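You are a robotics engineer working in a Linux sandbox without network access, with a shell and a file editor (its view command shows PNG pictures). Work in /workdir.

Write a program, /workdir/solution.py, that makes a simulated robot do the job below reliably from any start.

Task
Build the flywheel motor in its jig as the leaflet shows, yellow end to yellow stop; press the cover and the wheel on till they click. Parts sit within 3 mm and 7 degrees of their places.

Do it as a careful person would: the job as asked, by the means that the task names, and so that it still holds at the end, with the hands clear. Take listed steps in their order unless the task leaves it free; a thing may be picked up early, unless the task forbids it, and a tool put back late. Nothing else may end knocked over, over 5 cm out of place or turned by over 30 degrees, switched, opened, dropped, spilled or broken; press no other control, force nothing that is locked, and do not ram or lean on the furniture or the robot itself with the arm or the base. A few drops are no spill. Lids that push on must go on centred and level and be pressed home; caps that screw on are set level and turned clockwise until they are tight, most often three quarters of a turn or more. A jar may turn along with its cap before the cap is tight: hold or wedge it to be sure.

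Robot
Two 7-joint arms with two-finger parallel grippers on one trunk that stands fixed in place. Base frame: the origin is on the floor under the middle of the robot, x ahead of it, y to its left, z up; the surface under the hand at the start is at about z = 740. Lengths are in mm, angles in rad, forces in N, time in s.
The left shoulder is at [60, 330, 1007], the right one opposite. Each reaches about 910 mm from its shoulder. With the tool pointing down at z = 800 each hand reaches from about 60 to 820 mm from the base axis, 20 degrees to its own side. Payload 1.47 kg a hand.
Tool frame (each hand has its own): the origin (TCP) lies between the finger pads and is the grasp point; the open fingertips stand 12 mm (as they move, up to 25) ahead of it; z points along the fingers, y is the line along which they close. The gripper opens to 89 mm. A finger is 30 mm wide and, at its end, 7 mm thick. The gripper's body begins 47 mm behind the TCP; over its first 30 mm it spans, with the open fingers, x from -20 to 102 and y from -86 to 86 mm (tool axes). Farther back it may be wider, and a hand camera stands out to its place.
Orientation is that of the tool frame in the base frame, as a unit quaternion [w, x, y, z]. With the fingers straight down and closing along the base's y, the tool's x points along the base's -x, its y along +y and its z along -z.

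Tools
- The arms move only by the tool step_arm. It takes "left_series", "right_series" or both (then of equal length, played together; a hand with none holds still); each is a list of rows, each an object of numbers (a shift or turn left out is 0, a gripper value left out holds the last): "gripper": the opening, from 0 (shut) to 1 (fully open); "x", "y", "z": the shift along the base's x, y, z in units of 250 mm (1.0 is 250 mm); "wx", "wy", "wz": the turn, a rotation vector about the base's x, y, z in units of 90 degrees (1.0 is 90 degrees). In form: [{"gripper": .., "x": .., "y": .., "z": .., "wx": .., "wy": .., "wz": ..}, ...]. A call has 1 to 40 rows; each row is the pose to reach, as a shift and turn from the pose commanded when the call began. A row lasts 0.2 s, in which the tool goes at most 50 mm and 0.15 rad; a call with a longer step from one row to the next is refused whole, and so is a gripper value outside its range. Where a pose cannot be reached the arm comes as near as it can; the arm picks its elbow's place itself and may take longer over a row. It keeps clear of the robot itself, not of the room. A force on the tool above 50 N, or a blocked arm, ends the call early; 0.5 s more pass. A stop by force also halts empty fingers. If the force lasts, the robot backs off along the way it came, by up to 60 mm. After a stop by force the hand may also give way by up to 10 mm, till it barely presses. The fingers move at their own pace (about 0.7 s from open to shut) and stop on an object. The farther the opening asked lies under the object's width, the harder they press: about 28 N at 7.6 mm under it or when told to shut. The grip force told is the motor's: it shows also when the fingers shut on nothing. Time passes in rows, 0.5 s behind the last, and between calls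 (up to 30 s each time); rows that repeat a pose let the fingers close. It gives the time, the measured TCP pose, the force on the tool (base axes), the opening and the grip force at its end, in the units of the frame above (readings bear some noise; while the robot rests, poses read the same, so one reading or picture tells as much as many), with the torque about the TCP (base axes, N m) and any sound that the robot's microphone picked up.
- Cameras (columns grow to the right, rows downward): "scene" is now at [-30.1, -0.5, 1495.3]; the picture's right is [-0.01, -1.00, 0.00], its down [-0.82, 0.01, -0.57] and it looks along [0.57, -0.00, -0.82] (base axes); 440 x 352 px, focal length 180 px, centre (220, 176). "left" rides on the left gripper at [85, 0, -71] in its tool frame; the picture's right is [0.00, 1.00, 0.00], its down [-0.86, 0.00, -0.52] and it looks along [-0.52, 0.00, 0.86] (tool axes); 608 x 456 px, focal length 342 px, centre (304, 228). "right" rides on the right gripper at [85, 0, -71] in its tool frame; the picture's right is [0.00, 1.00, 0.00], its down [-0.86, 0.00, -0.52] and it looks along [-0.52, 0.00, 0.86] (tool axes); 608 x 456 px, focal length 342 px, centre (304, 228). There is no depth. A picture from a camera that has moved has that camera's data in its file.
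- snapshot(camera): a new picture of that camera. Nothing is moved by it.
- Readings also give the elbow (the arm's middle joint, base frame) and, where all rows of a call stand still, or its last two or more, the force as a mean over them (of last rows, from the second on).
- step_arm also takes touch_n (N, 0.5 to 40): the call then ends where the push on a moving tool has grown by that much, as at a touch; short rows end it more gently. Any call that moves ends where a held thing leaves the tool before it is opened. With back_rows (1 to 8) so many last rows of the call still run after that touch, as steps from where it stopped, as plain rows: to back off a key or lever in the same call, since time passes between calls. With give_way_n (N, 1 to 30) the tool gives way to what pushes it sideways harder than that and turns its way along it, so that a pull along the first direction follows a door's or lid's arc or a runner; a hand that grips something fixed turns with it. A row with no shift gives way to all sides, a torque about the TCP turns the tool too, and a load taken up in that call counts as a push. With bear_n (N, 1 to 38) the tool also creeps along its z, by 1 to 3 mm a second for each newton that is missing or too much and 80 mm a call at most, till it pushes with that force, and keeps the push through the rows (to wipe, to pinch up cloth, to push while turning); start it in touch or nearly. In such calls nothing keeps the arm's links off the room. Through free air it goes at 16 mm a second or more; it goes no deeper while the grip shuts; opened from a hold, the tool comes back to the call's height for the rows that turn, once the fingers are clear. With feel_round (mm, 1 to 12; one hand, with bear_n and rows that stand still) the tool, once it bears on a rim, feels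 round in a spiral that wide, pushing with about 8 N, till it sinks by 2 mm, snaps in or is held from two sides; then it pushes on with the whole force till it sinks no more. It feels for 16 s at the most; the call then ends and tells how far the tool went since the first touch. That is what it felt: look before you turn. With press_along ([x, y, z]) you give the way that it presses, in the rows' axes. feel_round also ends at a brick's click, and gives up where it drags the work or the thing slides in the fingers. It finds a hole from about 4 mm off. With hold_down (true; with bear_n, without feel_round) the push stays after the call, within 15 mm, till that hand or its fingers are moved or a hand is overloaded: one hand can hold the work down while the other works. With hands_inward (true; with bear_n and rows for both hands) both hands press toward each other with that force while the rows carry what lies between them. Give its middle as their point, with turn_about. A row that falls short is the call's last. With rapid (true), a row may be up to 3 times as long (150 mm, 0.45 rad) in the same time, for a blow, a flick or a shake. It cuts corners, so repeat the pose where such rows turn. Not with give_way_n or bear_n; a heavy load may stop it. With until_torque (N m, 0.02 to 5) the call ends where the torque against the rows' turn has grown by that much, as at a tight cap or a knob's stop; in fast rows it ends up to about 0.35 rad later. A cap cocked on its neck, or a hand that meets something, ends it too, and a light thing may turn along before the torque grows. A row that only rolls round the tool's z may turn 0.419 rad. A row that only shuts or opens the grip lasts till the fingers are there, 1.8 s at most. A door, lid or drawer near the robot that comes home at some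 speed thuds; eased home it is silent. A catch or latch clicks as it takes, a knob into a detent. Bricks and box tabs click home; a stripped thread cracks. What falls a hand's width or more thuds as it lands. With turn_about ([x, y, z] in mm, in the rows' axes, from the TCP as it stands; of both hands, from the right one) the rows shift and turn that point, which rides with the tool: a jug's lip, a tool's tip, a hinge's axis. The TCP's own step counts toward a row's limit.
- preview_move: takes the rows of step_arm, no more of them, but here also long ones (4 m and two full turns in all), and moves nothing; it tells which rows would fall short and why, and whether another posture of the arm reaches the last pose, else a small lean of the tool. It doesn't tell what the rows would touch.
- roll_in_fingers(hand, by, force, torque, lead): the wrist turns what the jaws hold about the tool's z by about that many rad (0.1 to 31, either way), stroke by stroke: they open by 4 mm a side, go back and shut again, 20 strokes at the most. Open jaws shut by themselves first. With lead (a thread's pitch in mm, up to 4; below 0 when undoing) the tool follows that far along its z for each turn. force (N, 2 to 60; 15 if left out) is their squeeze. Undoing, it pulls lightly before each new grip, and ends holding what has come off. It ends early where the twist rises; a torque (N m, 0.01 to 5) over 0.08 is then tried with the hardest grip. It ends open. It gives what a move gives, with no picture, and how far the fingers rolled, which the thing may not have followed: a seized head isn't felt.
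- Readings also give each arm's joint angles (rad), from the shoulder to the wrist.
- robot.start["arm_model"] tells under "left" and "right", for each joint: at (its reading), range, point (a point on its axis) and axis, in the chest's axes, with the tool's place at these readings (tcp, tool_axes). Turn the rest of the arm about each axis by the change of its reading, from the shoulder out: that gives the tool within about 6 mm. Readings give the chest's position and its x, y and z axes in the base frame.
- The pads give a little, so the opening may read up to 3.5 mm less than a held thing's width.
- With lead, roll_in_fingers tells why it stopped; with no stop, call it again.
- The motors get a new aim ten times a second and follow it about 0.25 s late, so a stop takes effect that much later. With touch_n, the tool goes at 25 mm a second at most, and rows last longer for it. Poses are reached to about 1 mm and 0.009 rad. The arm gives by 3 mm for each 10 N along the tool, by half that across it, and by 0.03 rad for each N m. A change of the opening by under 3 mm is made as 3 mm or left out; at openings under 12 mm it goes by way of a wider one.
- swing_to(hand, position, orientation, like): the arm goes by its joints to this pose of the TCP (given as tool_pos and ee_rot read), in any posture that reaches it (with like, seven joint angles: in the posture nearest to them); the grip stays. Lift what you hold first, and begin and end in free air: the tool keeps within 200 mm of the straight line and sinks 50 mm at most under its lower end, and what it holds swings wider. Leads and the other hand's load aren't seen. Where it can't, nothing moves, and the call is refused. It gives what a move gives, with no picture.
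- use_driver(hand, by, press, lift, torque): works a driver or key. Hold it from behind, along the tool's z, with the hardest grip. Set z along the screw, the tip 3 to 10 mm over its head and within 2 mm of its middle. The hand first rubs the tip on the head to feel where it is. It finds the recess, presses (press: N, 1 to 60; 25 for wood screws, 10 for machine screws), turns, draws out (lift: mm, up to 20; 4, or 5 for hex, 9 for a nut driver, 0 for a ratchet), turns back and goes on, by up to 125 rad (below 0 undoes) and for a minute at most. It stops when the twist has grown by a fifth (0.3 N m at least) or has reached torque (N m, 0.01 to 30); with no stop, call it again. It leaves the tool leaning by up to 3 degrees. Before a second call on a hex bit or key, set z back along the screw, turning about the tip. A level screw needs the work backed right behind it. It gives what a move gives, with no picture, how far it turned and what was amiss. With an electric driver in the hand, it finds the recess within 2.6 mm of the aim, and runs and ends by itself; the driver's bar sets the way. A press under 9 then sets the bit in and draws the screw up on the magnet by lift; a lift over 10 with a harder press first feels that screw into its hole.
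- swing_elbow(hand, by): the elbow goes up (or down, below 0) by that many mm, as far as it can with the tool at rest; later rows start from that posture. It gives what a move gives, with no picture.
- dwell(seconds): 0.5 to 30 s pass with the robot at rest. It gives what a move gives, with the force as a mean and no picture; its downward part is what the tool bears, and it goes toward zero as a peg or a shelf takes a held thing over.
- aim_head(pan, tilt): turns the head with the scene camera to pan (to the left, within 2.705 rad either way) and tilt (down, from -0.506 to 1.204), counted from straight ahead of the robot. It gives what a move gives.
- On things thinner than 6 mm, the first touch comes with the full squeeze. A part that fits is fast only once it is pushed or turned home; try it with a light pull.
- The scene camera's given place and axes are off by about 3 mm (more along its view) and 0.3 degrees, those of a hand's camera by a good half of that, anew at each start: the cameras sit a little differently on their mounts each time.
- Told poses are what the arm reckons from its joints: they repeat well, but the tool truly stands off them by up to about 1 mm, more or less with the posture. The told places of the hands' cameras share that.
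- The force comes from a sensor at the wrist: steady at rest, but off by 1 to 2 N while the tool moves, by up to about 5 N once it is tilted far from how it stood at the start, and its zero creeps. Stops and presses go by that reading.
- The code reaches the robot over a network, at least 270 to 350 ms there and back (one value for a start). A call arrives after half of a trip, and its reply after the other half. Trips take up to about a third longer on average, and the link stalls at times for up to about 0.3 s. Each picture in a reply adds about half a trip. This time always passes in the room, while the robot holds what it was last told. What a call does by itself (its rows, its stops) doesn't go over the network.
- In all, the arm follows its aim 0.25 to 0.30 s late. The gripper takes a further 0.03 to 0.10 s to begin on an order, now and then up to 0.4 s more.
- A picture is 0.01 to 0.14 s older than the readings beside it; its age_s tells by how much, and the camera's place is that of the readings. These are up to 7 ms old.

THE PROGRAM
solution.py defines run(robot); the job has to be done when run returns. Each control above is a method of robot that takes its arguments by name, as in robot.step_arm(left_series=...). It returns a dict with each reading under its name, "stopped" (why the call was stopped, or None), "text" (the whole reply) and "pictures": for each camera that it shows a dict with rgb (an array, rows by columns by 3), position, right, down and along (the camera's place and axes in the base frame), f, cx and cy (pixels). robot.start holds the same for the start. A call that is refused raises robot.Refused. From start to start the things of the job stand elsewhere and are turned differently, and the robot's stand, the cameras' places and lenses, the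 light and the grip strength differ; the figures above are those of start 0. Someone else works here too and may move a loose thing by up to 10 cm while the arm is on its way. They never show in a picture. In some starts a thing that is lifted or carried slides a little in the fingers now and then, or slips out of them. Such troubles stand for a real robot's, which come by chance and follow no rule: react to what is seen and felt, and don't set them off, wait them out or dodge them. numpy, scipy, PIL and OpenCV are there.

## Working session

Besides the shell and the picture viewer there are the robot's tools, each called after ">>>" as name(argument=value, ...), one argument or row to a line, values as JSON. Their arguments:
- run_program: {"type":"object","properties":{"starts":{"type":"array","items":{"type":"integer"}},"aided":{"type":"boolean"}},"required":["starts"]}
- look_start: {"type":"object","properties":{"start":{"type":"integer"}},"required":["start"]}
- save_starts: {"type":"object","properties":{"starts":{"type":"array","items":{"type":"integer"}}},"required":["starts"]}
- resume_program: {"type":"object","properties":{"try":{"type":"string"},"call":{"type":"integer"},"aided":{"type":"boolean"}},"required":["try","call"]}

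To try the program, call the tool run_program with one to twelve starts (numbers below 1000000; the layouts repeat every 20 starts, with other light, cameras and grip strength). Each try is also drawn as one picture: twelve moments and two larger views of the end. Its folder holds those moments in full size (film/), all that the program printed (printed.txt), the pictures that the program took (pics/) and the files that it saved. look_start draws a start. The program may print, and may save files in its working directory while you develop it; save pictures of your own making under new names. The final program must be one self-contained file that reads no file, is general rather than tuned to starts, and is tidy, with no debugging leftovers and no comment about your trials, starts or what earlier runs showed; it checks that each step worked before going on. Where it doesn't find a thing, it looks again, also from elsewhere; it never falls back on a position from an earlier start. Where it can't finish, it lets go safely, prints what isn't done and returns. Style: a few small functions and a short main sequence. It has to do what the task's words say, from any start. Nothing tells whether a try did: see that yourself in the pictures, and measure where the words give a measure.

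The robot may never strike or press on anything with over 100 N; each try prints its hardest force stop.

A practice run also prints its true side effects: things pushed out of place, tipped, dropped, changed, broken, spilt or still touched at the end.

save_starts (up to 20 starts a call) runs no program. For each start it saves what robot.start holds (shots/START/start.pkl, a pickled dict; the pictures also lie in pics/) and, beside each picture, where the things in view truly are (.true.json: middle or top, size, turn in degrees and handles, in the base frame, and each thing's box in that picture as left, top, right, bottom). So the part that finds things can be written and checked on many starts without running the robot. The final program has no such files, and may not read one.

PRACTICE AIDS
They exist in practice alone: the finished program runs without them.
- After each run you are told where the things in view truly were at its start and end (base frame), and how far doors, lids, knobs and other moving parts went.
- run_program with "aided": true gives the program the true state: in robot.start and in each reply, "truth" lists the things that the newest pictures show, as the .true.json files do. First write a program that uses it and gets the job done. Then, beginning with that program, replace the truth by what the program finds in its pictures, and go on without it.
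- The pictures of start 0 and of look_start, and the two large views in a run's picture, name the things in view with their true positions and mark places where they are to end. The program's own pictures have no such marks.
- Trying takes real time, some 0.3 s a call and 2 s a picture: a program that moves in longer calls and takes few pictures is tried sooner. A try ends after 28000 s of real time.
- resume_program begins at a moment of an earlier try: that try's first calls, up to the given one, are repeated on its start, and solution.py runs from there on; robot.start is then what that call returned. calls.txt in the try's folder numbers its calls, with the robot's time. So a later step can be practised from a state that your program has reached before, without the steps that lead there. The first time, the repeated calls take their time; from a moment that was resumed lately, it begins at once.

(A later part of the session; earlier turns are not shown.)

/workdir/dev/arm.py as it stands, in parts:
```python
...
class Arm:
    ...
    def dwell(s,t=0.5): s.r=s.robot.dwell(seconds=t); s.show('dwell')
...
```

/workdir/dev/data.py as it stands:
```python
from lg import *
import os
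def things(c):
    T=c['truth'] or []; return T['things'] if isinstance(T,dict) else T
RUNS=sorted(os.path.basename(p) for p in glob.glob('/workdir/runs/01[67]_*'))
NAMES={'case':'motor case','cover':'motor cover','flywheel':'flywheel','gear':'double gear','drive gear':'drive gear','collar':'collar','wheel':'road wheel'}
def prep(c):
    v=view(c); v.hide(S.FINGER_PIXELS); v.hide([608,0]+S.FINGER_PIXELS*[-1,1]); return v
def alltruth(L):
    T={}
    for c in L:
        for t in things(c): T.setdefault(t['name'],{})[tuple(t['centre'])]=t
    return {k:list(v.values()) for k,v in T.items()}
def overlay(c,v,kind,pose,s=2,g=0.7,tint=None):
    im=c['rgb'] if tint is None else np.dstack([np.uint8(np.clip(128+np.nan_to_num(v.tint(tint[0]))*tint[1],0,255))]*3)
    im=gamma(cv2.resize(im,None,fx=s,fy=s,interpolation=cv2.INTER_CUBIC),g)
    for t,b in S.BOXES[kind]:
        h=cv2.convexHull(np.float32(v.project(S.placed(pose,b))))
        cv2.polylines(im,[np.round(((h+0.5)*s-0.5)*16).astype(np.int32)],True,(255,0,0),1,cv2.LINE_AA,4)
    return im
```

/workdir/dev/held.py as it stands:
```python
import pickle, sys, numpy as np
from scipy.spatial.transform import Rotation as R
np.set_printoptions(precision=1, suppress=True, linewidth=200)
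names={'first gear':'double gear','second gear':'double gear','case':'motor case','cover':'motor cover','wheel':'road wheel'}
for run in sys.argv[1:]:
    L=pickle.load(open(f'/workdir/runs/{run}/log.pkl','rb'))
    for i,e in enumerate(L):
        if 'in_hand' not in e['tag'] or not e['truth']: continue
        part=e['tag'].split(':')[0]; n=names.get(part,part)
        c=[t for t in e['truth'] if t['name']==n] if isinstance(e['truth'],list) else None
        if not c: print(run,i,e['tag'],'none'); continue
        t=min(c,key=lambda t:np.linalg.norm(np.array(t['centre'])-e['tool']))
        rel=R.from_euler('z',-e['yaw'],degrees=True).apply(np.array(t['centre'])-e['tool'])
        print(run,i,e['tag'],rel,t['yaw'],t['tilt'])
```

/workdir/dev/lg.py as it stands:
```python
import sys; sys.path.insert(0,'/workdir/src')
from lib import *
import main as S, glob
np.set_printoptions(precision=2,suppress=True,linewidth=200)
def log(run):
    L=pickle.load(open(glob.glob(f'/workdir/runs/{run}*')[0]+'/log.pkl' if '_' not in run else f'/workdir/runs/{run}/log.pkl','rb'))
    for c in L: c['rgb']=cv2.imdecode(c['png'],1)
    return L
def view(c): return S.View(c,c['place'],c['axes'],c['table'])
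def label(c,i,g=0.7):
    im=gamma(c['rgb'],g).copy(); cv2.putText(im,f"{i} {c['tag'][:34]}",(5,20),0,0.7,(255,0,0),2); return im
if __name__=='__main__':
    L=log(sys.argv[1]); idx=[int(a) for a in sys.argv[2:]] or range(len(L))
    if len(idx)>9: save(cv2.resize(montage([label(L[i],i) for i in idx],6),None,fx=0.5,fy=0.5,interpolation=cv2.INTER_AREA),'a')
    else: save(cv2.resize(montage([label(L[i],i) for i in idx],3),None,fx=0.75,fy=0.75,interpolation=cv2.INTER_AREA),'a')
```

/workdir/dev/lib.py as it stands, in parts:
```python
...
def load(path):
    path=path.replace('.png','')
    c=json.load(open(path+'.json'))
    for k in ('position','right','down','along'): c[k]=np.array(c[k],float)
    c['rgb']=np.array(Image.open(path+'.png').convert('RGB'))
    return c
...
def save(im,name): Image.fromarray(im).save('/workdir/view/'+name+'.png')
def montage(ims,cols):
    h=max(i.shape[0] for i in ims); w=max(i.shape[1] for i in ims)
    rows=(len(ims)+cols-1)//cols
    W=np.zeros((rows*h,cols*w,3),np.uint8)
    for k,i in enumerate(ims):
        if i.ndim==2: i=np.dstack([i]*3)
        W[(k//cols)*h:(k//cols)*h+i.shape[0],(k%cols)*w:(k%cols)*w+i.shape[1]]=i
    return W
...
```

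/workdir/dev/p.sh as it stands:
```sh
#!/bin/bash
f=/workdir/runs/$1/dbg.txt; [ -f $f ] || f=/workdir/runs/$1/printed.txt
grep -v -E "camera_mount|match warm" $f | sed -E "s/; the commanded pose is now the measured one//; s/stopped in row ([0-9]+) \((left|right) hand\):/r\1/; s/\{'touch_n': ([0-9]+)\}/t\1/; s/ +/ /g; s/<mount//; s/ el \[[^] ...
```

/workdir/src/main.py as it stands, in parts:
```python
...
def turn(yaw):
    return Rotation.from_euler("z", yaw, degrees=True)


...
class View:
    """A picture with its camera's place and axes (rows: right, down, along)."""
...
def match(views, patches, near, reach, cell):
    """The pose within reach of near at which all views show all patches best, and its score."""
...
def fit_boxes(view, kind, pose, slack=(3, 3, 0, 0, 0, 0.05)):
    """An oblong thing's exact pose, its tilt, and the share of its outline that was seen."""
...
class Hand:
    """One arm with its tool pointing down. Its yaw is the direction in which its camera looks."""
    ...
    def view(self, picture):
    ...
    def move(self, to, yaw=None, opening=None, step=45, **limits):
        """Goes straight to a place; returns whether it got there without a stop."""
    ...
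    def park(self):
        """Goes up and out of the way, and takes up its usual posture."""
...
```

View /workdir/view/a.png

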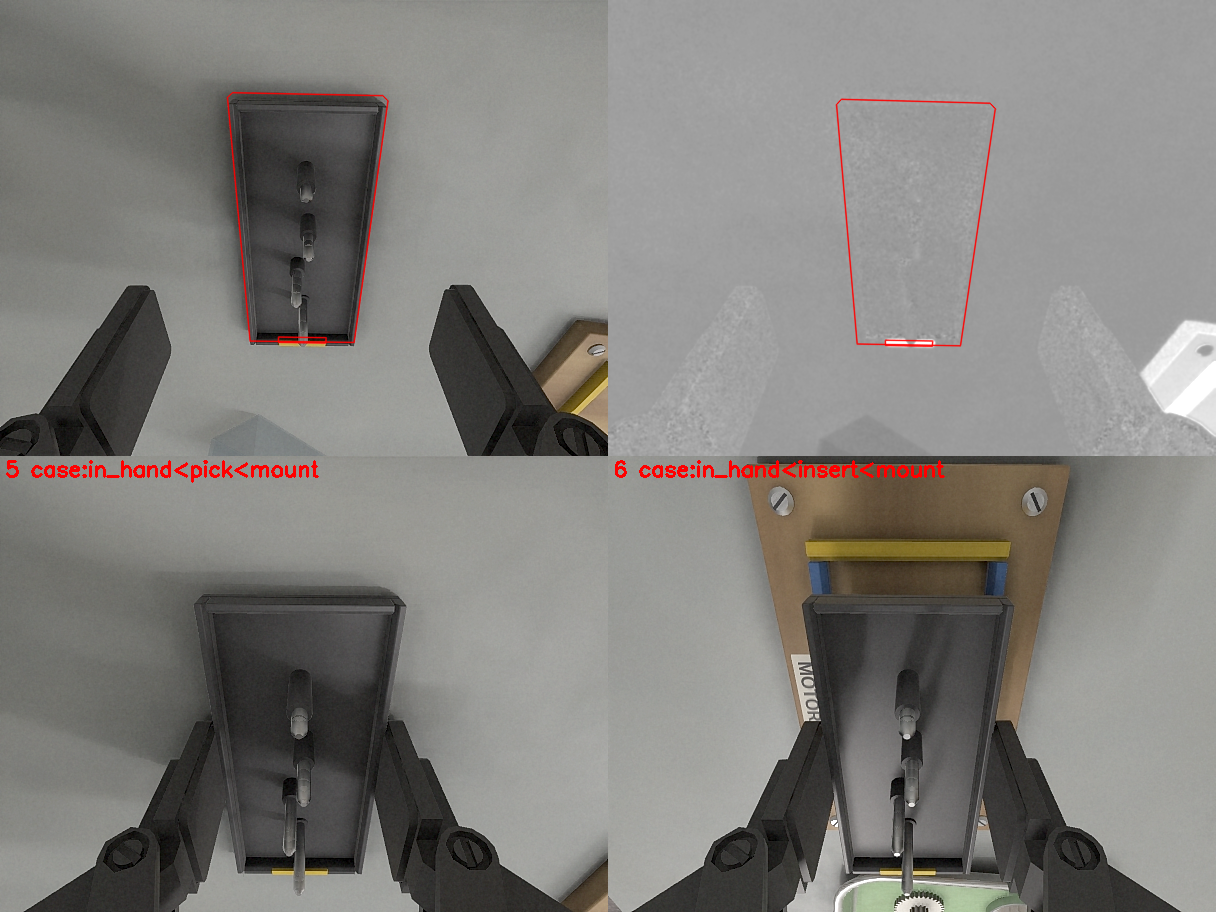

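```bash
cd /workdir/dev; cat > t30.py <<'E'
from data import *
import re
for d in sorted(glob.glob('/workdir/runs/'+sys.argv[1]+'_*')):
    txt=open(d+'/dbg.txt').read().split('\n'); L=log(os.path.basename(d))
    out=[];look=None; res={}
    for l in txt:
        m=re.match(r'\s+look (\d+) (.*)',l)
        if m: look=(int(m[1]),m[2])
        m=re.match(r'\s+fit_boxes (\w+) \[(.*)\] \S+ (\S+)',l)
        if m: res[look]=(m[1],np.array(m[2].split(),float),float(m[3]))
    J=np.array([r[1] for r in res.values() if r[0]=='jig']); j0=np.r_[np.round(np.median(J[:,0])/50)*50,np.round((np.median(J[:,1])-10)/50)*50+10]
    s=os.path.basename(d)[9:]+' '
    for (i,tag),(k,p,sh) in res.items():
        if k=='jig': s+='%s(%.1f,%.1f) '%(L[i]['side'][0],*(p[:2]-j0))
    s+='\n      '
    for (i,tag),(k,p,sh) in res.items():
        if k!='jig':
            t=[t for t in things(L[i]) if t['name']==NAMES[k]][0]
            e=S.turn(-L[i]['yaw']).apply(np.r_[p[:2]-t['centre'][:2],0])
            s+='%s(%.1f,%.1f,%.1f°,%.2f) '%(k,e[0],e[1],(p[3]-t['yaw']+90)%180-90,sh)
    for side in 'left','right':
        M=np.array([c for c in L if c['side']==side][-1]['mounts'])
        s+=' %s mount %s sd %s'%(side[0],np.round(np.median(M,0)[:3],1),np.round(M.std(0)[:3],1))
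    print(s)
E
python3 t30.py 020
```

```text
10 l(-0.7,0.1) l(-0.8,0.0) r(0.7,-0.4) r(-0.2,0.4) r(0.3,0.6) r(0.1,0.7) r(0.1,0.8) l(-0.3,0.6) r(0.0,0.5) 
      case(0.1,0.6,0.1°,0.61) cover(3.4,1.0,-0.4°,0.64)  l mount [ 2.6  1.4 -2.7] sd [0. 0. 0.] r mount [ 0.2 -0.9 -2.6] sd [0.1 0.1 0.2]
11 l(0.6,0.5) l(0.3,0.1) r(1.4,-1.0) r(0.8,0.9) r(0.6,0.4) r(0.8,0.8) r(1.0,0.6) l(-0.3,-0.0) r(0.4,1.1) 
      case(-1.8,-1.2,0.5°,0.44) cover(0.2,0.2,0.5°,0.65)  l mount [ 0.4  0.7 -3.3] sd [0.1 0.1 0.1] r mount [-0.   0.6  2.7] sd [0.2 0.1 0.2]
112 l(-0.2,-0.2) l(-0.1,-0.3) l(0.3,-0.0) r(-0.0,0.3) r(-0.2,0.7) r(-0.3,0.7) r(-0.2,0.8) r(-0.2,0.7) l(-0.1,-0.6) r(-0.1,0.6) 
      case(-0.7,0.5,0.2°,0.69) case(-0.5,-0.5,0.5°,0.65) cover(-0.5,-0.1,0.5°,0.84)  l mount [-0.1 -0.7  1.5] sd [0.1 0.1 0.1] r mount [ 1.2 -2.4 -3.4] sd [0.1 0.1 0.1]
12 l(0.0,-0.2) l(-0.4,-0.0) r(0.7,-1.9) r(0.5,-0.5) r(0.6,-0.2) r(0.0,-0.1) r(0.1,-0.3) l(-0.7,-0.2) l(-0.3,-0.1) r(-0.2,-0.1) 
      case(-1.3,0.4,0.3°,0.73) cover(-0.2,0.1,0.4°,0.82) cover(0.1,-0.1,0.2°,0.87)  l mount [ 0.3 -0.6 -0.5] sd [0.  0.1 0.1] r mount [ 0.7 -0.3 -0.4] sd [0.  0.1 0. ]
13 l(0.2,0.1) l(-0.3,-0.5) l(0.3,-0.2) r(0.4,0.0) r(0.2,0.1) r(0.2,0.1) r(0.4,0.0) r(0.4,0.2) l(-0.4,-0.2) r(0.5,0.3) 
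      case(0.2,0.0,0.4°,0.81) cover(0.7,0.1,-0.0°,0.61)  l mount [-0.8 -0.3 -0.2] sd [0.1 0.1 0.1] r mount [ 1.3 -0.3 -1.9] sd [0.2 0.2 0.2]
14 l(0.4,0.5) l(-0.4,-0.1) r(0.1,-1.1) r(0.0,-1.1) r(-1.2,0.3) r(-0.2,0.6) r(-0.4,0.4) r(-0.6,0.7) 
      case(-3.2,1.3,0.5°,0.65)  l mount [ 1.2 -1.  -1.9] sd [0.1 0.1 0.1] r mount [ 0.7  0.4 -0.2] sd [0.  0.1 0. ]
15 l(-0.7,-0.4) l(0.3,-0.4) r(0.4,-0.9) r(0.1,0.3) r(-0.0,0.4) r(0.1,0.5) r(0.2,-0.1) r(-0.5,0.4) l(-0.1,-0.4) r(-0.3,-0.6) 
      case(0.3,0.2,0.1°,0.81) cover(0.0,-0.1,0.4°,0.70)  l mount [ 0.2 -0.2 -3.6] sd [0.  0.1 0. ] r mount [-1.4 -1.   2.9] sd [0.1 0.1 0.1]
2 l(0.6,-0.2) l(-1.0,0.1) r(0.1,-0.2) r(-0.6,0.7) r(-0.5,0.5) r(-0.5,0.4) r(-0.3,0.7) r(-0.4,0.6) r(-0.4,0.0) l(-0.6,-0.4) r(-0.9,0.8) 
      case(-0.4,-0.3,0.2°,0.66) cover(0.2,-0.2,-0.2°,0.87)  l mount [ 1.  -2.5 -0.7] sd [0. 0. 0.] r mount [ 1.3 -0.4 -0.2] sd [0.1 0.2 0.1]
3 l(-0.5,-0.4) l(-0.4,-0.5) r(0.8,-0.2) r(0.7,0.7) r(0.3,0.6) r(0.4,0.8) r(0.5,0.8) l(-0.3,-0.5) r(0.5,0.5) r(0.7,0.0) 
      case(-0.3,1.0,-0.4°,0.54) cover(0.0,0.6,0.6°,0.72)  l mount [ 1.2  1.2 -1.6] sd [0.1 0.2 0.1] r mount [-1.2 -2.6  1. ] sd [0.1 0.1 0.1]
7 l(0.6,0.3) l(0.1,-0.4) r(-0.2,0.9) r(0.0,0.5) r(0.2,0.3) r(0.2,0.5) r(0.3,0.2) l(-0.1,-0.7) r(0.1,0.8) 
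      case(-0.2,-0.4,-0.1°,0.64) cover(-0.3,0.5,-0.1°,0.72)  l mount [-1.   0.8  2. ] sd [0.1 0.  0.1] r mount [ 0.8  1.1 -4. ] sd [0.1 0.1 0.1]
8 l(-0.6,-0.7) l(-0.0,-0.8) r(-0.4,-0.1) r(-0.9,0.3) r(-0.5,0.2) r(-0.5,0.0) r(-0.7,-0.3) l(-0.1,-0.8) l(0.1,-1.2) r(-1.0,-1.3) 
      case(-0.7,0.4,-0.2°,0.75) cover(-0.1,-0.1,0.3°,0.56) cover(-0.3,-0.2,-0.5°,0.48)  l mount [-2.6 -0.   5.6] sd [0.  0.1 0. ] r mount [0.5 0.6 0.9] sd [0.1 0.1 0.3]
9 l(-0.3,0.4) l(-0.2,0.0) r(0.5,-2.0) r(-0.7,0.3) r(-0.3,0.0) r(-0.2,-0.2) r(-0.2,-0.1) l(-0.1,0.3) r(-0.4,-0.9) 
      case(-0.3,0.3,0.1°,0.48) cover(0.8,0.2,0.1°,0.87)  l mount [ 2.4  0.7 -4.1] sd [0.1 0.1 0.1] r mount [ 0.9 -2.1 -1.1] sd [0.  0.1 0. ]
```

```bash
cd /workdir/dev; ls ../runs/020_start9/pics | head -8; python3 - <<'E'
from data import *
from scipy.spatial.transform import Rotation as R
L=log('020_start9')
js=sorted(glob.glob('/workdir/runs/020_start9/pics/*_right.json')); js=[j for j in js if 'true' not in j]
Lr=[c for c in L if c['side']=='right']; print(len(js),len(Lr))
js=js[len(js)-len(Lr):]
for c,j in zip(Lr,js):
    J=json.load(open(j)); r=R.from_quat(np.roll(c['q'],-1))
    A=np.array([J['right'],J['down'],J['along']])
    print(c['tag'][:28], r.inv().apply(np.array(J['position'])-c['tool']), np.round(1000*(r.inv().apply(A)[2]),1), J.get('age_s'))
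E
```

```text
000_left.json
000_left.png
000_right.json
000_right.png
000_scene.json
000_scene.png
009_scene.json
009_scene.png
38 37
flywheel:survey<mount [ 85.11  -1.06 -70.22] [-510.3   -0.5  860. ] 0.044
flywheel:search<mount [ 85.    -0.62 -70.34] [-520.7   -2.   853.8] 0.024
flywheel:search<mount [ 85.3   -0.06 -70.  ] [-518.8   -1.2  854.9] 0.05
flywheel:hover<mount [ 85.    -0.46 -70.1 ] [-517.3    2.8  855.8] 0.052
flywheel:in_hand<pick<mount [ 85.2   -0.46 -69.68] [-518.4    0.6  855.2] 0.03
flywheel:in_hand<insert<moun [ 84.8   -0.76 -70.1 ] [-517.6    2.2  855.6] 0.04
first gear:survey<mount [ 84.7   -0.26 -69.8 ] [-517.9    2.   855.4] 0.022
first gear:search<mount [ 84.5    0.48 -69.84] [-521.    -2.4  853.5] 0.022
first gear:search<mount [ 84.9   -0.26 -70.32] [-517.4   -2.4  855.6] 0.025
first gear:hover<mount [ 85.    -0.76 -69.9 ] [-518.1    2.8  855.4] 0.037
first gear:in_hand<pick<moun [ 85.    -0.36 -69.5 ] [-517.8    0.5  855.5] 0.028
first gear:in_hand<insert<mo [ 85.    -1.28 -69.5 ] [-518.     1.3  855.3] 0.052
second gear:survey<mount [ 85.    -0.36 -69.6 ] [-518.4    0.2  855.2] 0.042
second gear:search<mount [ 84.6    0.04 -69.66] [-519.9   -1.7  854.2] 0.035
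second gear:search<mount [ 85.5   -0.76 -70.33] [-517.9   -1.7  855.4] 0.055
second gear:hover<mount [ 84.7   -0.46 -69.9 ] [-517.6    2.8  855.6] 0.023
second gear:in_hand<pick<mou [ 85.    -0.36 -69.66] [-519.6    0.8  854.4] 0.049
second gear:in_hand<insert<m [ 85.3   -0.46 -69.62] [-516.7   -1.2  856.1] 0.022
drive gear:survey<mount [ 85.1   -0.54 -69.62] [-517.3    0.1  855.8] 0.051
drive gear:search<mount [ 84.2    0.4  -69.54] [-521.7   -1.2  853.1] 0.035
drive gear:search<mount [ 84.9    0.1  -69.92] [-518.4   -2.5  855.1] 0.024
drive gear:hover<mount [ 84.9   -0.34 -69.6 ] [-518.9    1.2  854.8] 0.05
drive gear:in_hand<pick<moun [ 84.8   -0.44 -69.94] [-516.7    1.2  856.3] 0.054
drive gear:in_hand<insert<mo [ 85.4   -0.52 -69.84] [-517.4    0.4  855.8] 0.038
collar:survey<mount [ 84.9   -0.4  -70.02] [-518.2    0.4  855.3] 0.027
collar:search<mount [ 85.4   -0.9  -69.58] [-519.3   -2.1  854.6] 0.05
collar:search<mount [ 85.4   -0.01 -69.52] [-518.7   -3.5  855. ] 0.05
collar:hover<mount [ 84.6   -1.6  -69.64] [-517.     2.5  856. ] 0.035
collar:in_hand<pick<mount [ 85.    -0.38 -69.62] [-518.1    1.3  855.3] 0.023
collar:in_hand<insert<mount [ 84.61  -0.58 -69.46] [-516.9    0.8  856.1] 0.054
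wheel:survey<mount [ 85.3  -1.1 -69.5] [-515.9    3.9  856.7] 0.047
wheel:search<mount [ 85.2  -0.4 -69.5] [-518.2    1.1  855.3] 0.024
wheel:search<mount [ 84.8   -0.01 -69.52] [-517.9   -2.   855.5] 0.037
wheel:hover<mount [ 85.4  -0.6 -69.3] [-517.9    2.8  855.4] 0.024
wheel:in_hand<pick<mount [ 85.1   -0.7  -69.36] [-519.5    1.3  854.4] 0.046
wheel:in_hand<insert<mount [ 85.2  -0.8 -69.6] [-517.3    0.3  855.8] 0.051
:survey [ 85.1   -0.32 -69.84] [-518.3    0.3  855.2] 0.04
```

```bash
cd /workdir; cat > dev/x2.py <<'E'

def run(robot):
    h = Hand(robot, 'right'); h.park()
    def show(tag, r, to):
        rot = Rotation.from_quat(np.roll(r['right_ee_rot'], -1))
        print(tag, r['time_s'], np.array(r['right_tool_pos']) - to, np.round(1000 * (rot * h.aim_rotation.inv()).as_rotvec(), 1))
    for to, step in ([550, 0, 850], 45), ([550, -200, 850], 45), ([550, -200, 800], 20), ([550, 0, 800], 25), ([551, 1, 800], 25), ([550, 0, 790], 1.5), ([550, 0, 780], 1.5):
        h.move(to, -90, step=step); show('move', h.reply, to)
        r = robot.snapshot(camera='right'); show('  snap', r, to)
        r = robot.dwell(seconds=0.5); show('  dwell', r, to)
        r = robot.dwell(seconds=1); show('  dwell', r, to)
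E
cat src/main.py src/debug.py dev/x2.py > solution.py
```

```text
(no output)
```

>>> run_program(
  starts=[9],
  aided=true,
)

```text
start 9: the program crashed; ended at 8 s after 5 calls; force stops 0; side effects: none; picture: runs/021_start9/film.png
truly, at the start (base frame, mm): motor case middle [598.0, 153.0, 755.0], turned 41.0 degrees; flywheel middle [524.0, -254.0, 751.0], turned -106.0 degrees; double gear middle [510.0, -312.0, 750.0], turned -66.0 degrees; double gear middle [459.0, -237.0, 750.0], turned -26.0 degrees; drive gear middle [490.0, -369.0, 757.0], turned 14.0 degrees; collar middle [442.0, -289.0, 750.0], turned -106.0 degrees; motor cover middle [427.0, 34.0, 756.0], turned 77.0 degrees; road wheel middle [427.0, -346.0, 751.0], turned -106.0 degrees; gear tray middle [476.0, -302.0, 748.0], turned -106.0 degrees
truly, at the end (base frame, mm): motor case middle [598.0, 153.0, 755.0], turned 41.0 degrees; flywheel middle [524.0, -254.0, 751.0], turned -106.0 degrees; double gear middle [510.0, -312.0, 750.0], turned -66.0 degrees; double gear middle [459.0, -237.0, 750.0], turned -26.0 degrees; collar middle [442.0, -289.0, 750.0], turned -106.0 degrees; motor cover middle [427.0, 34.0, 756.0], turned 77.0 degrees; leaflet middle [855.0, -15.0, 873.0], turned -94.0 degrees; gear tray middle [476.0, -302.0, 748.0], turned -106.0 degrees
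move 7.3 [-0.1 -0.3 -0.3] [-8.5  0.  -0. ]
Traceback (most recent call last):
  File "solution.py", line 640, in run
    r = robot.snapshot(camera='right'); show('  snap', r, to)
                                        ~~~~^^^^^^^^^^^^^^^^^
  File "solution.py", line 636, in show
    rot = Rotation.from_quat(np.roll(r['right_ee_rot'], -1))
                                     ~^^^^^^^^^^^^^^^^
KeyError: 'right_ee_rot'
```

```bash
cd /workdir; sed -i "s/r = robot.snapshot(camera='right'); show('  snap', r, to)/r = robot.dwell(seconds=0.5); show('  dwell', r, to)/" dev/x2.py; cat src/main.py src/debug.py dev/x2.py > solution.py
```

```text
(no output)
```

>>> run_program(
  starts=[9],
  aided=true,
)

```text
start 9: the program ran to its end; ended at 53 s after 31 calls; force stops 0; side effects: none; picture: runs/022_start9/film.png
truly, at the start (base frame, mm): motor case middle [598.0, 153.0, 755.0], turned 41.0 degrees; flywheel middle [524.0, -254.0, 751.0], turned -106.0 degrees; double gear middle [510.0, -312.0, 750.0], turned -66.0 degrees; double gear middle [459.0, -237.0, 750.0], turned -26.0 degrees; drive gear middle [490.0, -369.0, 757.0], turned 14.0 degrees; collar middle [442.0, -289.0, 750.0], turned -106.0 degrees; motor cover middle [427.0, 34.0, 756.0], turned 77.0 degrees; road wheel middle [427.0, -346.0, 751.0], turned -106.0 degrees; gear tray middle [476.0, -302.0, 748.0], turned -106.0 degrees
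truly, at the end (base frame, mm): motor case middle [598.0, 153.0, 755.0], turned 41.0 degrees; flywheel middle [524.0, -254.0, 751.0], turned -106.0 degrees; double gear middle [510.0, -312.0, 750.0], turned -66.0 degrees; double gear middle [459.0, -237.0, 750.0], turned -26.0 degrees; collar middle [442.0, -289.0, 750.0], turned -106.0 degrees; motor cover middle [427.0, 34.0, 756.0], turned 77.0 degrees; road wheel middle [427.0, -346.0, 751.0], turned -106.0 degrees; leaflet middle [855.0, -15.0, 873.0], turned -94.0 degrees; gear tray middle [476.0, -302.0, 748.0], turned -106.0 degrees
move 7.9 [-0.1  0.7  0.6] [-2.8  0.   2.8]
  dwell 9.3 [0.  0.6 0.6] [-2.8  0.   2.8]
  dwell 10.6 [0.  0.6 0.6] [-2.8  0.   2.8]
  dwell 12.4 [0.  0.6 0.6] [-2.8  0.   2.8]
move 15.0 [ 0.4  1.1 -0.1] [-2.8  0.   2.8]
  dwell 16.4 [0.4 1.  0. ] [-2.8  0.   2.8]
  dwell 17.6 [0.4 1.  0. ] [-2.8  0.   2.8]
  dwell 19.5 [0.4 1.  0. ] [-2.8  0.   2.8]
move 20.9 [0.1 1.  0.4] [-2.8  0.   2.8]
  dwell 22.2 [0.2 1.2 0.4] [-2.8  0.   2.8]
  dwell 23.5 [0.2 1.2 0.4] [-2.8  0.   2.8]
  dwell 25.3 [0.2 1.2 0.4] [-2.8  0.   2.8]
move 29.0 [-0.2 -0.   0.2] [-4.2 -1.4  2.8]
  dwell 30.3 [-0.2 -0.2  0.1] [-2.8  0.   2.8]
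  dwell 31.7 [-0.2 -0.2  0.1] [-2.8  0.   2.8]
  dwell 33.5 [-0.2 -0.2  0.1] [-2.8  0.   2.8]
move 34.5 [ 0.1 -0.4 -0.1] [-2.8  0.   2.8]
  dwell 35.8 [ 0.2 -0.3  0.1] [-2.8  0.   2.8]
  dwell 37.1 [ 0.2 -0.4  0.1] [-2.8  0.   2.8]
  dwell 38.9 [ 0.2 -0.4  0.1] [-2.8  0.   2.8]
move 41.1 [-0.3 -0.5 -0.3] [-2.8  0.   2.8]
  dwell 42.5 [-0.2 -0.5  0. ] [-2.8  0.   2.8]
  dwell 43.8 [-0.2 -0.5 -0.1] [-2.8  0.   2.8]
  dwell 45.6 [-0.2 -0.5  0. ] [-2.8  0.   2.8]
move 47.9 [-0.1 -0.2 -1.2] [-2.8  0.   2.8]
  dwell 49.2 [ 0.1 -0.1 -0.7] [-2.8  0.   2.8]
  dwell 50.5 [ 0.1 -0.1 -0.7] [-2.8  0.   2.8]
  dwell 52.4 [ 0.1 -0.1 -0.7] [-2.8  0.   2.8]
```

```bash
cd /workdir/dev; python3 - <<'E'
from data import *
from scipy.spatial.transform import Rotation as R
np.set_printoptions(precision=2)
for p in sorted(glob.glob('/workdir/shots/*/start.pkl'))[:8]:
    s=pickle.load(open(p,'rb'))
    for side in 'left','right':
        J=s['pictures'][side]; r=R.from_quat(np.roll(s[side+'_ee_rot'],-1))
        A=np.array([J['right'],J['down'],J['along']])
        print(p[15:20],side, r.inv().apply(np.array(J['position'])-s[side+'_tool_pos']), np.round(1000*r.inv().apply(A)[[0,2]],1).ravel(), J['f'], s[side+'_ee_rot'])
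print(J['position'],J['right'])
E
```

```text
0/sta left [ 84.1   0.6 -70.5] [  -1.2 1000.     0.7 -516.3   -1.2  856.4] 341.5 [0.0, 0.0, 1.0, 0.0]
0/sta right [ 84.9  -0.2 -69.9] [  -0.7 1000.     0.7 -517.    -1.1  856. ] 341.5 [0.0, 0.0, 1.0, 0.0]
1/sta left [ 84.7   -1.57 -70.4 ] [   1.2 1000.     1.1 -517.6   -0.3  855.6] 341.5 [0.0, 0.001, 1.0, 0.0]
1/sta right [ 85.46  -0.2  -70.07] [   0.6 1000.     0.1 -516.3    0.3  856.3] 341.5 [0.001, 0.0, 1.0, 0.0]
10/st left [ 86.34  -0.5  -70.63] [  -0.3 1000.    -1.3 -520.7    1.   853.7] 341.5 [-0.001, 0.0, 1.0, 0.0]
10/st right [ 85.4   0.3 -69.6] [  -0.7 1000.    -1.1 -520.2    0.6  854.1] 341.5 [0.0, 0.0, 1.0, 0.0]
11/st left [ 86.5  -0.1 -70.7] [   1.7 1000.     0.4 -516.4    0.5  856.4] 341.5 [0.0, 0.0, 1.0, 0.0]
11/st right [ 85.26   0.27 -69.37] [   0.6 1000.     1.4 -515.6   -0.9  856.8] 341.5 [0.001, 0.001, 1.0, 0.001]
12/st left [ 85.1   -0.96 -70.3 ] [  -0.2 1000.     0.1 -518.4   -0.2  855.1] 341.5 [0.0, 0.0, 1.0, 0.001]
12/st right [ 85.2    0.03 -69.9 ] [   0.6 1000.    -0.3 -517.8    0.5  855.5] 341.5 [0.0, 0.001, 1.0, 0.0]
13/st left [ 85.5   1.1 -70.3] [  -0.8 1000.     0.9 -517.4   -1.2  855.7] 341.5 [0.0, 0.0, 1.0, 0.0]
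13/st right [ 84.9    0.03 -70.1 ] [  -0.2 1000.     0.9 -517.2   -0.9  855.9] 341.5 [0.0, 0.001, 1.0, 0.0]
14/st left [ 86.4  -0.8 -70.8] [   0.  1000.    -0.7 -516.5    0.7  856.3] 341.5 [0.0, 0.0, 1.0, 0.0]
14/st right [ 85.4   0.3 -69.6] [   0.3 1000.    -0.2 -516.6    0.3  856.3] 341.5 [0.0, 0.0, 1.0, 0.0]
15/st left [ 86.2  -1.  -70.7] [  -1.4 1000.     0.6 -517.7   -1.2  855.6] 341.5 [0.0, 0.0, 1.0, 0.0]
15/st right [ 85.6    0.23 -69.8 ] [  -0.2 1000.     0.5 -518.1   -0.6  855.4] 341.5 [0.0, 0.001, 1.0, 0.0]
[ 444.1 -300.3 1080.2] [ 0.  1. -0.]
```

```bash
cd /workdir/dev; cat ../runs/020_start9/pics/0[2-3]*_left.json | head -c 600; echo; cat > t31.py <<'E'
from data import *
from scipy.spatial.transform import Rotation as R
def attach(run):
    L=log(run)
    for side in 'left','right':
        js=[j for j in sorted(glob.glob(f'/workdir/runs/{run}/pics/*_{side}.json')) if 'true' not in j]
        Ls=[c for c in L if c['side']==side]
        for c,j in zip(Ls,js[len(js)-len(Ls):]): c['J']=json.load(open(j))
    return L
def view2(c,z0=-70):
    J=c['J']; A=np.array([J['right'],J['down'],J['along']])
    rot=R.from_matrix(A.T@S.CAMERA_AXES); tool=np.array(J['position'])-rot.apply([85,0,z0])
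    mount=np.median(c['mounts'],0); twist=R.from_rotvec(mount[3:]).inv()
    return S.View(c,tool+rot.apply(S.CAMERA_PLACE-twist.apply(mount[:3])),(rot*twist).apply(S.CAMERA_AXES),c['table'])
if __name__=='__main__':
  E={}
  for d in sorted(glob.glob('/workdir/runs/020_*')):
    run=os.path.basename(d); L=attach(run)
    case=[t for c in L[-3:] for t in things(c) if t['name']=='motor case'][-1]['centre']
    j0=np.array([np.round(case[0]/50)*50,np.round((case[1]-10)/50)*50+10,740,270])
    s=run[9:]
    for c in L:
        if 'survey' in c['tag']:
            a=S.fit_boxes(view(c),'jig',j0)[0]-j0; b=S.fit_boxes(view2(c),'jig',j0)[0]-j0
            s+=' %s(%.1f,%.1f)'%(c['side'][0],*b[:2])
            E.setdefault((run,c['side']),[]).append(np.r_[a[:2],b[:2]])
    print(s)
  for side in 'left','right':
    X=[np.array(v) for k,v in E.items() if k[1]==side]
    print(side,'mean',np.concatenate(X).mean(0),'sd',np.concatenate(X).std(0),'within',np.concatenate([x-x.mean(0) for x in X]).std(0))
E
python3 t31.py
```

```text
{"position": [479.5, -26.1, 1071.0], "right": [-1.0, -0.0021, 0.0014], "down": [-0.001, 0.8581, 0.5136], "along": [-0.0022, 0.5136, -0.8581], "f": 341.5, "cx": 304.0, "cy": 228.0, "age_s": 0.036}{"position": [532.0, 99.1, 870.9], "right": [-0.645, 0.7642, 0.0003], "down": [0.6552, 0.5528, 0.5148], "along": [0.3933, 0.3323, -0.8572], "f": 341.5, "cx": 304.0, "cy": 228.0, "age_s": 0.042}{"position": [533.3, 95.9, 834.9], "right": [-0.6585, 0.7526, 0.0007], "down": [0.646, 0.5646, 0.5137], "along": [0.3863, 0.3388, -0.858], "f": 341.5, "cx": 304.0, "cy": 228.0, "age_s": 0.029}{"position": [549.0,
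10 l(-1.5,-0.1) l(-1.4,-0.3) r(0.6,1.0) r(0.5,0.9) r(0.6,1.0) r(0.3,1.3) r(0.3,1.1) l(-1.0,-0.5) r(0.5,1.1) r(0.5,1.2)
11 l(-1.8,-0.6) l(-1.7,-0.3) r(0.8,1.0) r(0.6,0.8) r(0.6,0.7) r(0.4,0.9) r(0.3,0.8) l(-1.6,-0.4) r(0.5,1.2) r(0.3,0.8)
112 l(-0.9,1.8) l(-0.9,1.6) l(-0.7,1.8) r(0.1,1.4) r(0.1,1.4) r(-0.0,1.4) r(-0.1,1.4) r(0.2,1.2) l(-0.9,1.4) r(-0.1,1.1) r(-0.0,1.1)
12 l(-0.7,-0.9) l(-0.5,-0.6) r(-0.0,-0.3) r(0.0,-0.1) r(0.0,-0.4) r(0.1,-0.4) r(0.1,-0.2) l(-0.5,-1.1) l(-0.8,-0.9) r(0.1,-0.0) r(0.1,-0.4)
13 l(-0.3,0.4) l(-0.4,0.1) l(-0.1,0.1) r(0.4,-0.0) r(0.6,0.1) r(0.7,0.0) r(0.5,0.1) r(0.4,-0.1) l(-0.3,0.2) r(0.4,0.0) r(0.5,-0.1)
14 l(-1.4,-1.0) l(-1.5,-1.2) r(-0.9,0.7) r(-0.1,1.0) r(-0.4,0.5) r(-0.8,0.3) r(-0.7,0.8) r(-0.8,0.7)
15 l(-1.1,-1.5) l(-1.0,-1.5) r(-0.2,0.4) r(-0.5,0.6) r(-0.4,0.6) r(-0.4,0.7) r(-0.6,0.9) r(-0.2,0.6) l(-0.9,-1.4) r(-0.3,0.5) r(-0.1,0.2)
2 l(1.3,0.8) l(1.3,0.6) r(-0.3,0.3) r(-0.3,0.5) r(-0.3,0.2) r(-0.4,0.3) r(-0.2,0.6) r(-0.4,0.2) r(-0.3,0.6) l(0.8,0.3) r(-0.1,0.7) r(-0.3,0.3)
3 l(-1.1,0.7) l(-1.2,0.7) r(1.1,1.1) r(1.0,1.4) r(1.2,1.1) r(1.1,1.4) r(1.0,1.2) l(-0.9,0.5) r(0.8,1.1) r(0.9,1.1) r(1.2,1.2)
7 l(0.5,-1.4) l(0.8,-1.5) r(-0.0,0.6) r(0.0,0.1) r(-0.1,0.2) r(0.1,0.1) r(0.1,0.4) l(0.7,-1.5) r(-0.0,0.4) r(0.0,0.4)
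8 l(0.7,-0.5) l(1.1,-0.2) r(-0.5,0.3) r(-0.6,0.4) r(-0.6,0.1) r(-0.5,0.1) r(-0.7,-0.2) l(1.0,-0.1) l(0.8,-0.3) r(-0.6,0.2) r(-0.5,0.3)
9 l(-0.6,-1.4) l(-0.5,-1.7) r(-0.7,-0.2) r(-0.6,-0.2) r(-0.6,-0.1) r(-0.7,-0.0) r(-0.5,-0.4) l(-0.9,-1.6) r(-0.7,-0.1) r(-0.6,0.2)
left mean [-0.15 -0.19 -0.46 -0.31] sd [0.4  0.4  0.9  0.97] within [0.33 0.22 0.13 0.14]
right mean [0.05 0.15 0.02 0.51] sd [0.5  0.61 0.52 0.52] within [0.28 0.48 0.13 0.16]
```

```bash
cd /workdir; dev/p.sh 020_start8 | grep -n "cover" | cut -c1-170 | sed -n 1,70p | grep -v -E "travel|look"; python3 dev/held.py 020_start8 020_start10 020_start12 020_start13| grep -E "cover|wheel"; dev/p.sh 020_start13 | grep -E "wheel|FEEL" | tail -22 | cut -c1-170 | head -12
```

```text
202: fit_boxes cover [463.93 39.94 740. 164.25] 0.0 0.51
203: fit_boxes cover [463.91 39.95 740. 164.27] 0.0 0.56
204: 262 l cover:pick to [463.9 39.9 800. ] yaw 164.3 err [0.1 0.6 0. ] F [0.5, -0.3, 0.2] op 64.0 
205: 264 l cover:level<pick to [463.9 39.9 775.4] yaw 164.3 err [-0.1 0.3 0.1] F [0.2, -0.2, 0.2] op 64.0 t5 
206: 266 l cover:grip<pick to [463.9 39.9 775.4] yaw 164.3 err [-0.2 0.3 0. ] F [0.2, -0.2, 0.2] op 47.4 
208: in_hand cover [ -0.17 0. -35.5 0. ]
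209: 269 l cover:level<carry<insert to [463.9 39.9 839.5] yaw 164.3 err [-0.2 0.4 -0.2] F [0.4, -0.2, 0.1] op 47.4 
210: 273 l cover:carry<insert to [599.9 59. 839.5] yaw 270.0 err [ 0.4 -0.2 -0.3] F [0.7, -0.1, -0.3] op 47.4 
212: in_hand cover [ -0.17 0. -35.5 0. ]
213: 281 l cover:level<lower<insert to [599.9 59. 786.8] yaw 270.0 err [ 0.1 0.4 15.7] F [0.5, -0.1, 1.1] op 47.4 t4 STOP r29 touch 
215: insert cover False
216: 300 l cover:level<carry to [599.7 59.1 839.5] yaw 272.3 err [ 1.3 0.7 -2.5] F [0.4, -0.4, -0.3] op 47.4 
217: 304 l cover:carry to [463.7 40. 839.5] yaw 164.3 err [ 1.5 0.9 -2.2] F [0.5, -0.4, 0.0] op 47.4 
218: 311 l cover:level<lower to [463.7 40. 772.5] yaw 164.3 err [ 1.2 -0.2 19.7] F [0.2, -0.1, 1.0] op 47.4 t4 STOP r30 touch 
219: 312 l cover:grip to [463.7 40. 792.2] yaw 164.3 err [ 1.2 -0.2 -0.1] F [0.0, -0.1, 0.2] op 60.5 
238: fit_boxes cover [465.64 39.92 740. 167.5 ] 0.0 0.49
239: fit_boxes cover [465.66 39.9 740. 167.5 ] 0.0 0.48
240: 334 l cover:pick to [465.7 39.9 800. ] yaw -12.5 err [1.2 0.8 0.2] F [0.1, -0.3, 0.2] op 63.7 
241: 337 l cover:level<pick to [465.7 39.9 775.4] yaw -12.5 err [ 1.2 0.6 -0.3] F [0.3, -0.3, 0.5] op 63.7 t5 
242: 338 l cover:grip<pick to [465.7 39.9 775.4] yaw -12.5 err [ 1.1 0.6 -0.2] F [0.4, -0.3, 0.4] op 48.0 
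244: in_hand cover [ -1.08 -0. -35.1 180. ]
245: 341 l cover:level<carry<insert to [465.7 39.9 839.1] yaw -12.5 err [0.9 1.2 0.2] F [0.3, -0.1, -0.2] op 48.0 
246: 345 l cover:carry<insert to [600.1 59.9 839.1] yaw 90.1 err [1.7 0.5 0.5] F [0.2, -0.8, -0.1] op 48.0 
248: in_hand cover [ -1.08 -0. -35.1 180. ]
249: 352 l cover:level<lower<insert to [600.1 59.9 786.4] yaw 90.1 err [ 1.5 -0.1 17.9] F [0.6, -0.2, -0.1] op 48.0 t4 STOP r27 touch 
251: insert cover True
252: 366 l cover:grip to [599.9 61.7 789.7] yaw 90.5 err [0. 0.1 0.1] F [0.6, -0.4, 0.3] op 57.3 
253: 368 l cover:level<press to [599.9 61.7 835.9] yaw 90.5 err [ 0.2 0.1 -0.1] F [0.6, -0.2, 0.3] op 57.3 
254: 370 l cover:press to [600.1 58.8 835.9] yaw 90.5 err [ 0.3 -0.9 0. ] F [0.7, -0.5, 0.1] op 0.0 
255: 371 l cover:level<press to [600.1 58.8 816.9] yaw 90.5 err [ 0. -0.2 -0.2] F [0.6, -0.2, 0.6] op 0.0 
256: 377 l cover:level<press to [600.1 58.8 782.9] yaw 90.5 err [ 0.5 -0.7 26.7] F [0.0, 0.1, 1.1] op 0.0 t22 STOP r22 touch ['heard: snap']
257: 378 l cover:level<press to [600.1 58.8 835.9] yaw 90.5 err [-0.1 0.4 0.2] F [0.1, -0.1, 0.0] op 0.0 
258: press cover True
020_start8 11 flywheel:in_hand<pick<mount [ -0.4   0.5 -23.9] -68.0 0
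020_start8 12 flywheel:in_hand<insert<mount [ -0.5   0.1 -24.9] -68.0 0
020_start8 43 cover:in_hand<pick<mount [ -0.3   0.1 -19.4] 164.0 0
020_start8 44 cover:in_hand<insert<mount [ -1.2  -0.3 -25.2] -90.0 0
020_start8 51 cover:in_hand<pick<mount [ -0.9   0.3 -19.2] 169.0 0
020_start8 52 cover:in_hand<insert<mount [ -0.4   0.8 -19.6] -89.0 0
020_start8 57 wheel:in_hand<pick<mount [ -0.4   0.4 -16.9] -69.0 0
020_start8 58 wheel:in_hand<insert<mount [ -0.4   0.5 -17.5] -72.0 0
020_start10 11 flywheel:in_hand<pick<mount [ -0.8  -0.1 -25.6] -105.0 0
020_start10 12 flywheel:in_hand<insert<mount [ -1.5  -0.5 -24.7] -106.0 0
020_start10 47 cover:in_hand<pick<mount [ -3.9  -0.9 -19. ] 64.0 0
020_start10 48 cover:in_hand<insert<mount [ -3.5   0.7 -18.6] -90.0 0
020_start10 53 wheel:in_hand<pick<mount [  0.6   0.2 -18.8] -105.0 0
020_start10 54 wheel:in_hand<insert<mount [  0.7  -0.4 -18.7] -105.0 0
020_start12 11 flywheel:in_hand<pick<mount [ -1.4   0.3 -24.1] -79.0 0
020_start12 12 flywheel:in_hand<insert<mount [ -0.7  -0.3 -23.6] -79.0 0
020_start12 41 cover:in_hand<pick<mount [ -0.4   0.3 -19.7] 173.0 0
020_start12 46 cover:in_hand<pick<mount [  0.4  -0.  -19.9] 172.0 0
020_start12 47 cover:in_hand<insert<mount [  0.6   0.6 -23.6] -90.0 0
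020_start12 52 wheel:in_hand<pick<mount [ -1.2   0.2 -17.4] -74.0 0
020_start12 53 wheel:in_hand<insert<mount [ -1.7  -0.2 -17.7] -74.0 0
020_start13 19 flywheel:in_hand<pick<mount [  0.1  -0.1 -23.8] -106.0 0
020_start13 20 flywheel:in_hand<insert<mount [ -1.8  -0.3 -24. ] -106.0 0
020_start13 49 cover:in_hand<pick<mount [  0.   0. -19.] 57.0 0
020_start13 50 cover:in_hand<insert<mount [ -1.2  -0.2 -18.7] -90.0 0
020_start13 55 wheel:in_hand<pick<mount [  1.3  -0.8 -17.9] -106.0 0
020_start13 56 wheel:in_hand<insert<mount [  1.   -0.6 -16.9] -106.0 0
 323 r wheel:travel<hover to [ 498.8 -253.7 850. ] yaw -90.0 err [-0.1 0.5 0.1] F [0.4, 0.5, -0.5] op 88.7 
 325 r wheel:travel<hover to [ 498.8 -253.7 800. ] yaw -90.0 err [-0.2 1.4 0.1] F [0.5, 0.9, 0.0] op 88.7 
 look 54 wheel:hover
 327 r wheel:pick to [ 499.9 -254.2 800. ] yaw -90.0 err [-0.3 0.4 -0.2] F [0.4, 0.5, -0.2] op 62.9 
 330 r wheel:level<pick to [ 499.9 -254.2 769.5] yaw -90.0 err [-0.3 1.4 0.2] F [0.2, 0.6, 0.0] op 62.9 t5 
 332 r wheel:grip<pick to [ 499.9 -254.2 769.5] yaw -90.0 err [-0.1 1.5 -0.6] F [0.4, 0.5, 0.3] op 46.0 
 look 55 wheel:in_hand<pick
 in_hand wheel [ 2.18 0.51 -25.7 0. ]
 335 r wheel:level<carry<insert to [ 499.9 -254.2 829.7] yaw -90.0 err [-0.1 1.1 -0.2] F [0.7, 0.7, -0.5] op 46.0 
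 338 r wheel:carry<insert to [549.9 28.6 829.7] yaw -90.2 err [-0.3 0.4 -0.8] F [0.6, 0.4, -0.1] op 46.0 
 look 56 wheel:in_hand<insert
 in_hand wheel [ 2.04 0.6 -25.7 0. ]
```

```bash
cd /workdir/dev; python3 - <<'E'
from data import *
ims=[]
for run,i in ('020_start8',43),('020_start8',44),('020_start12',47),('020_start10',46),('020_start10',48),('020_start13',50):
    L=log(run); ims.append(label(L[i],run[9:]+' '+str(i)))
save(cv2.resize(montage(ims,3),None,fx=0.8,fy=0.8,interpolation=cv2.INTER_AREA),'a')
E
```

```text
(no output)
```

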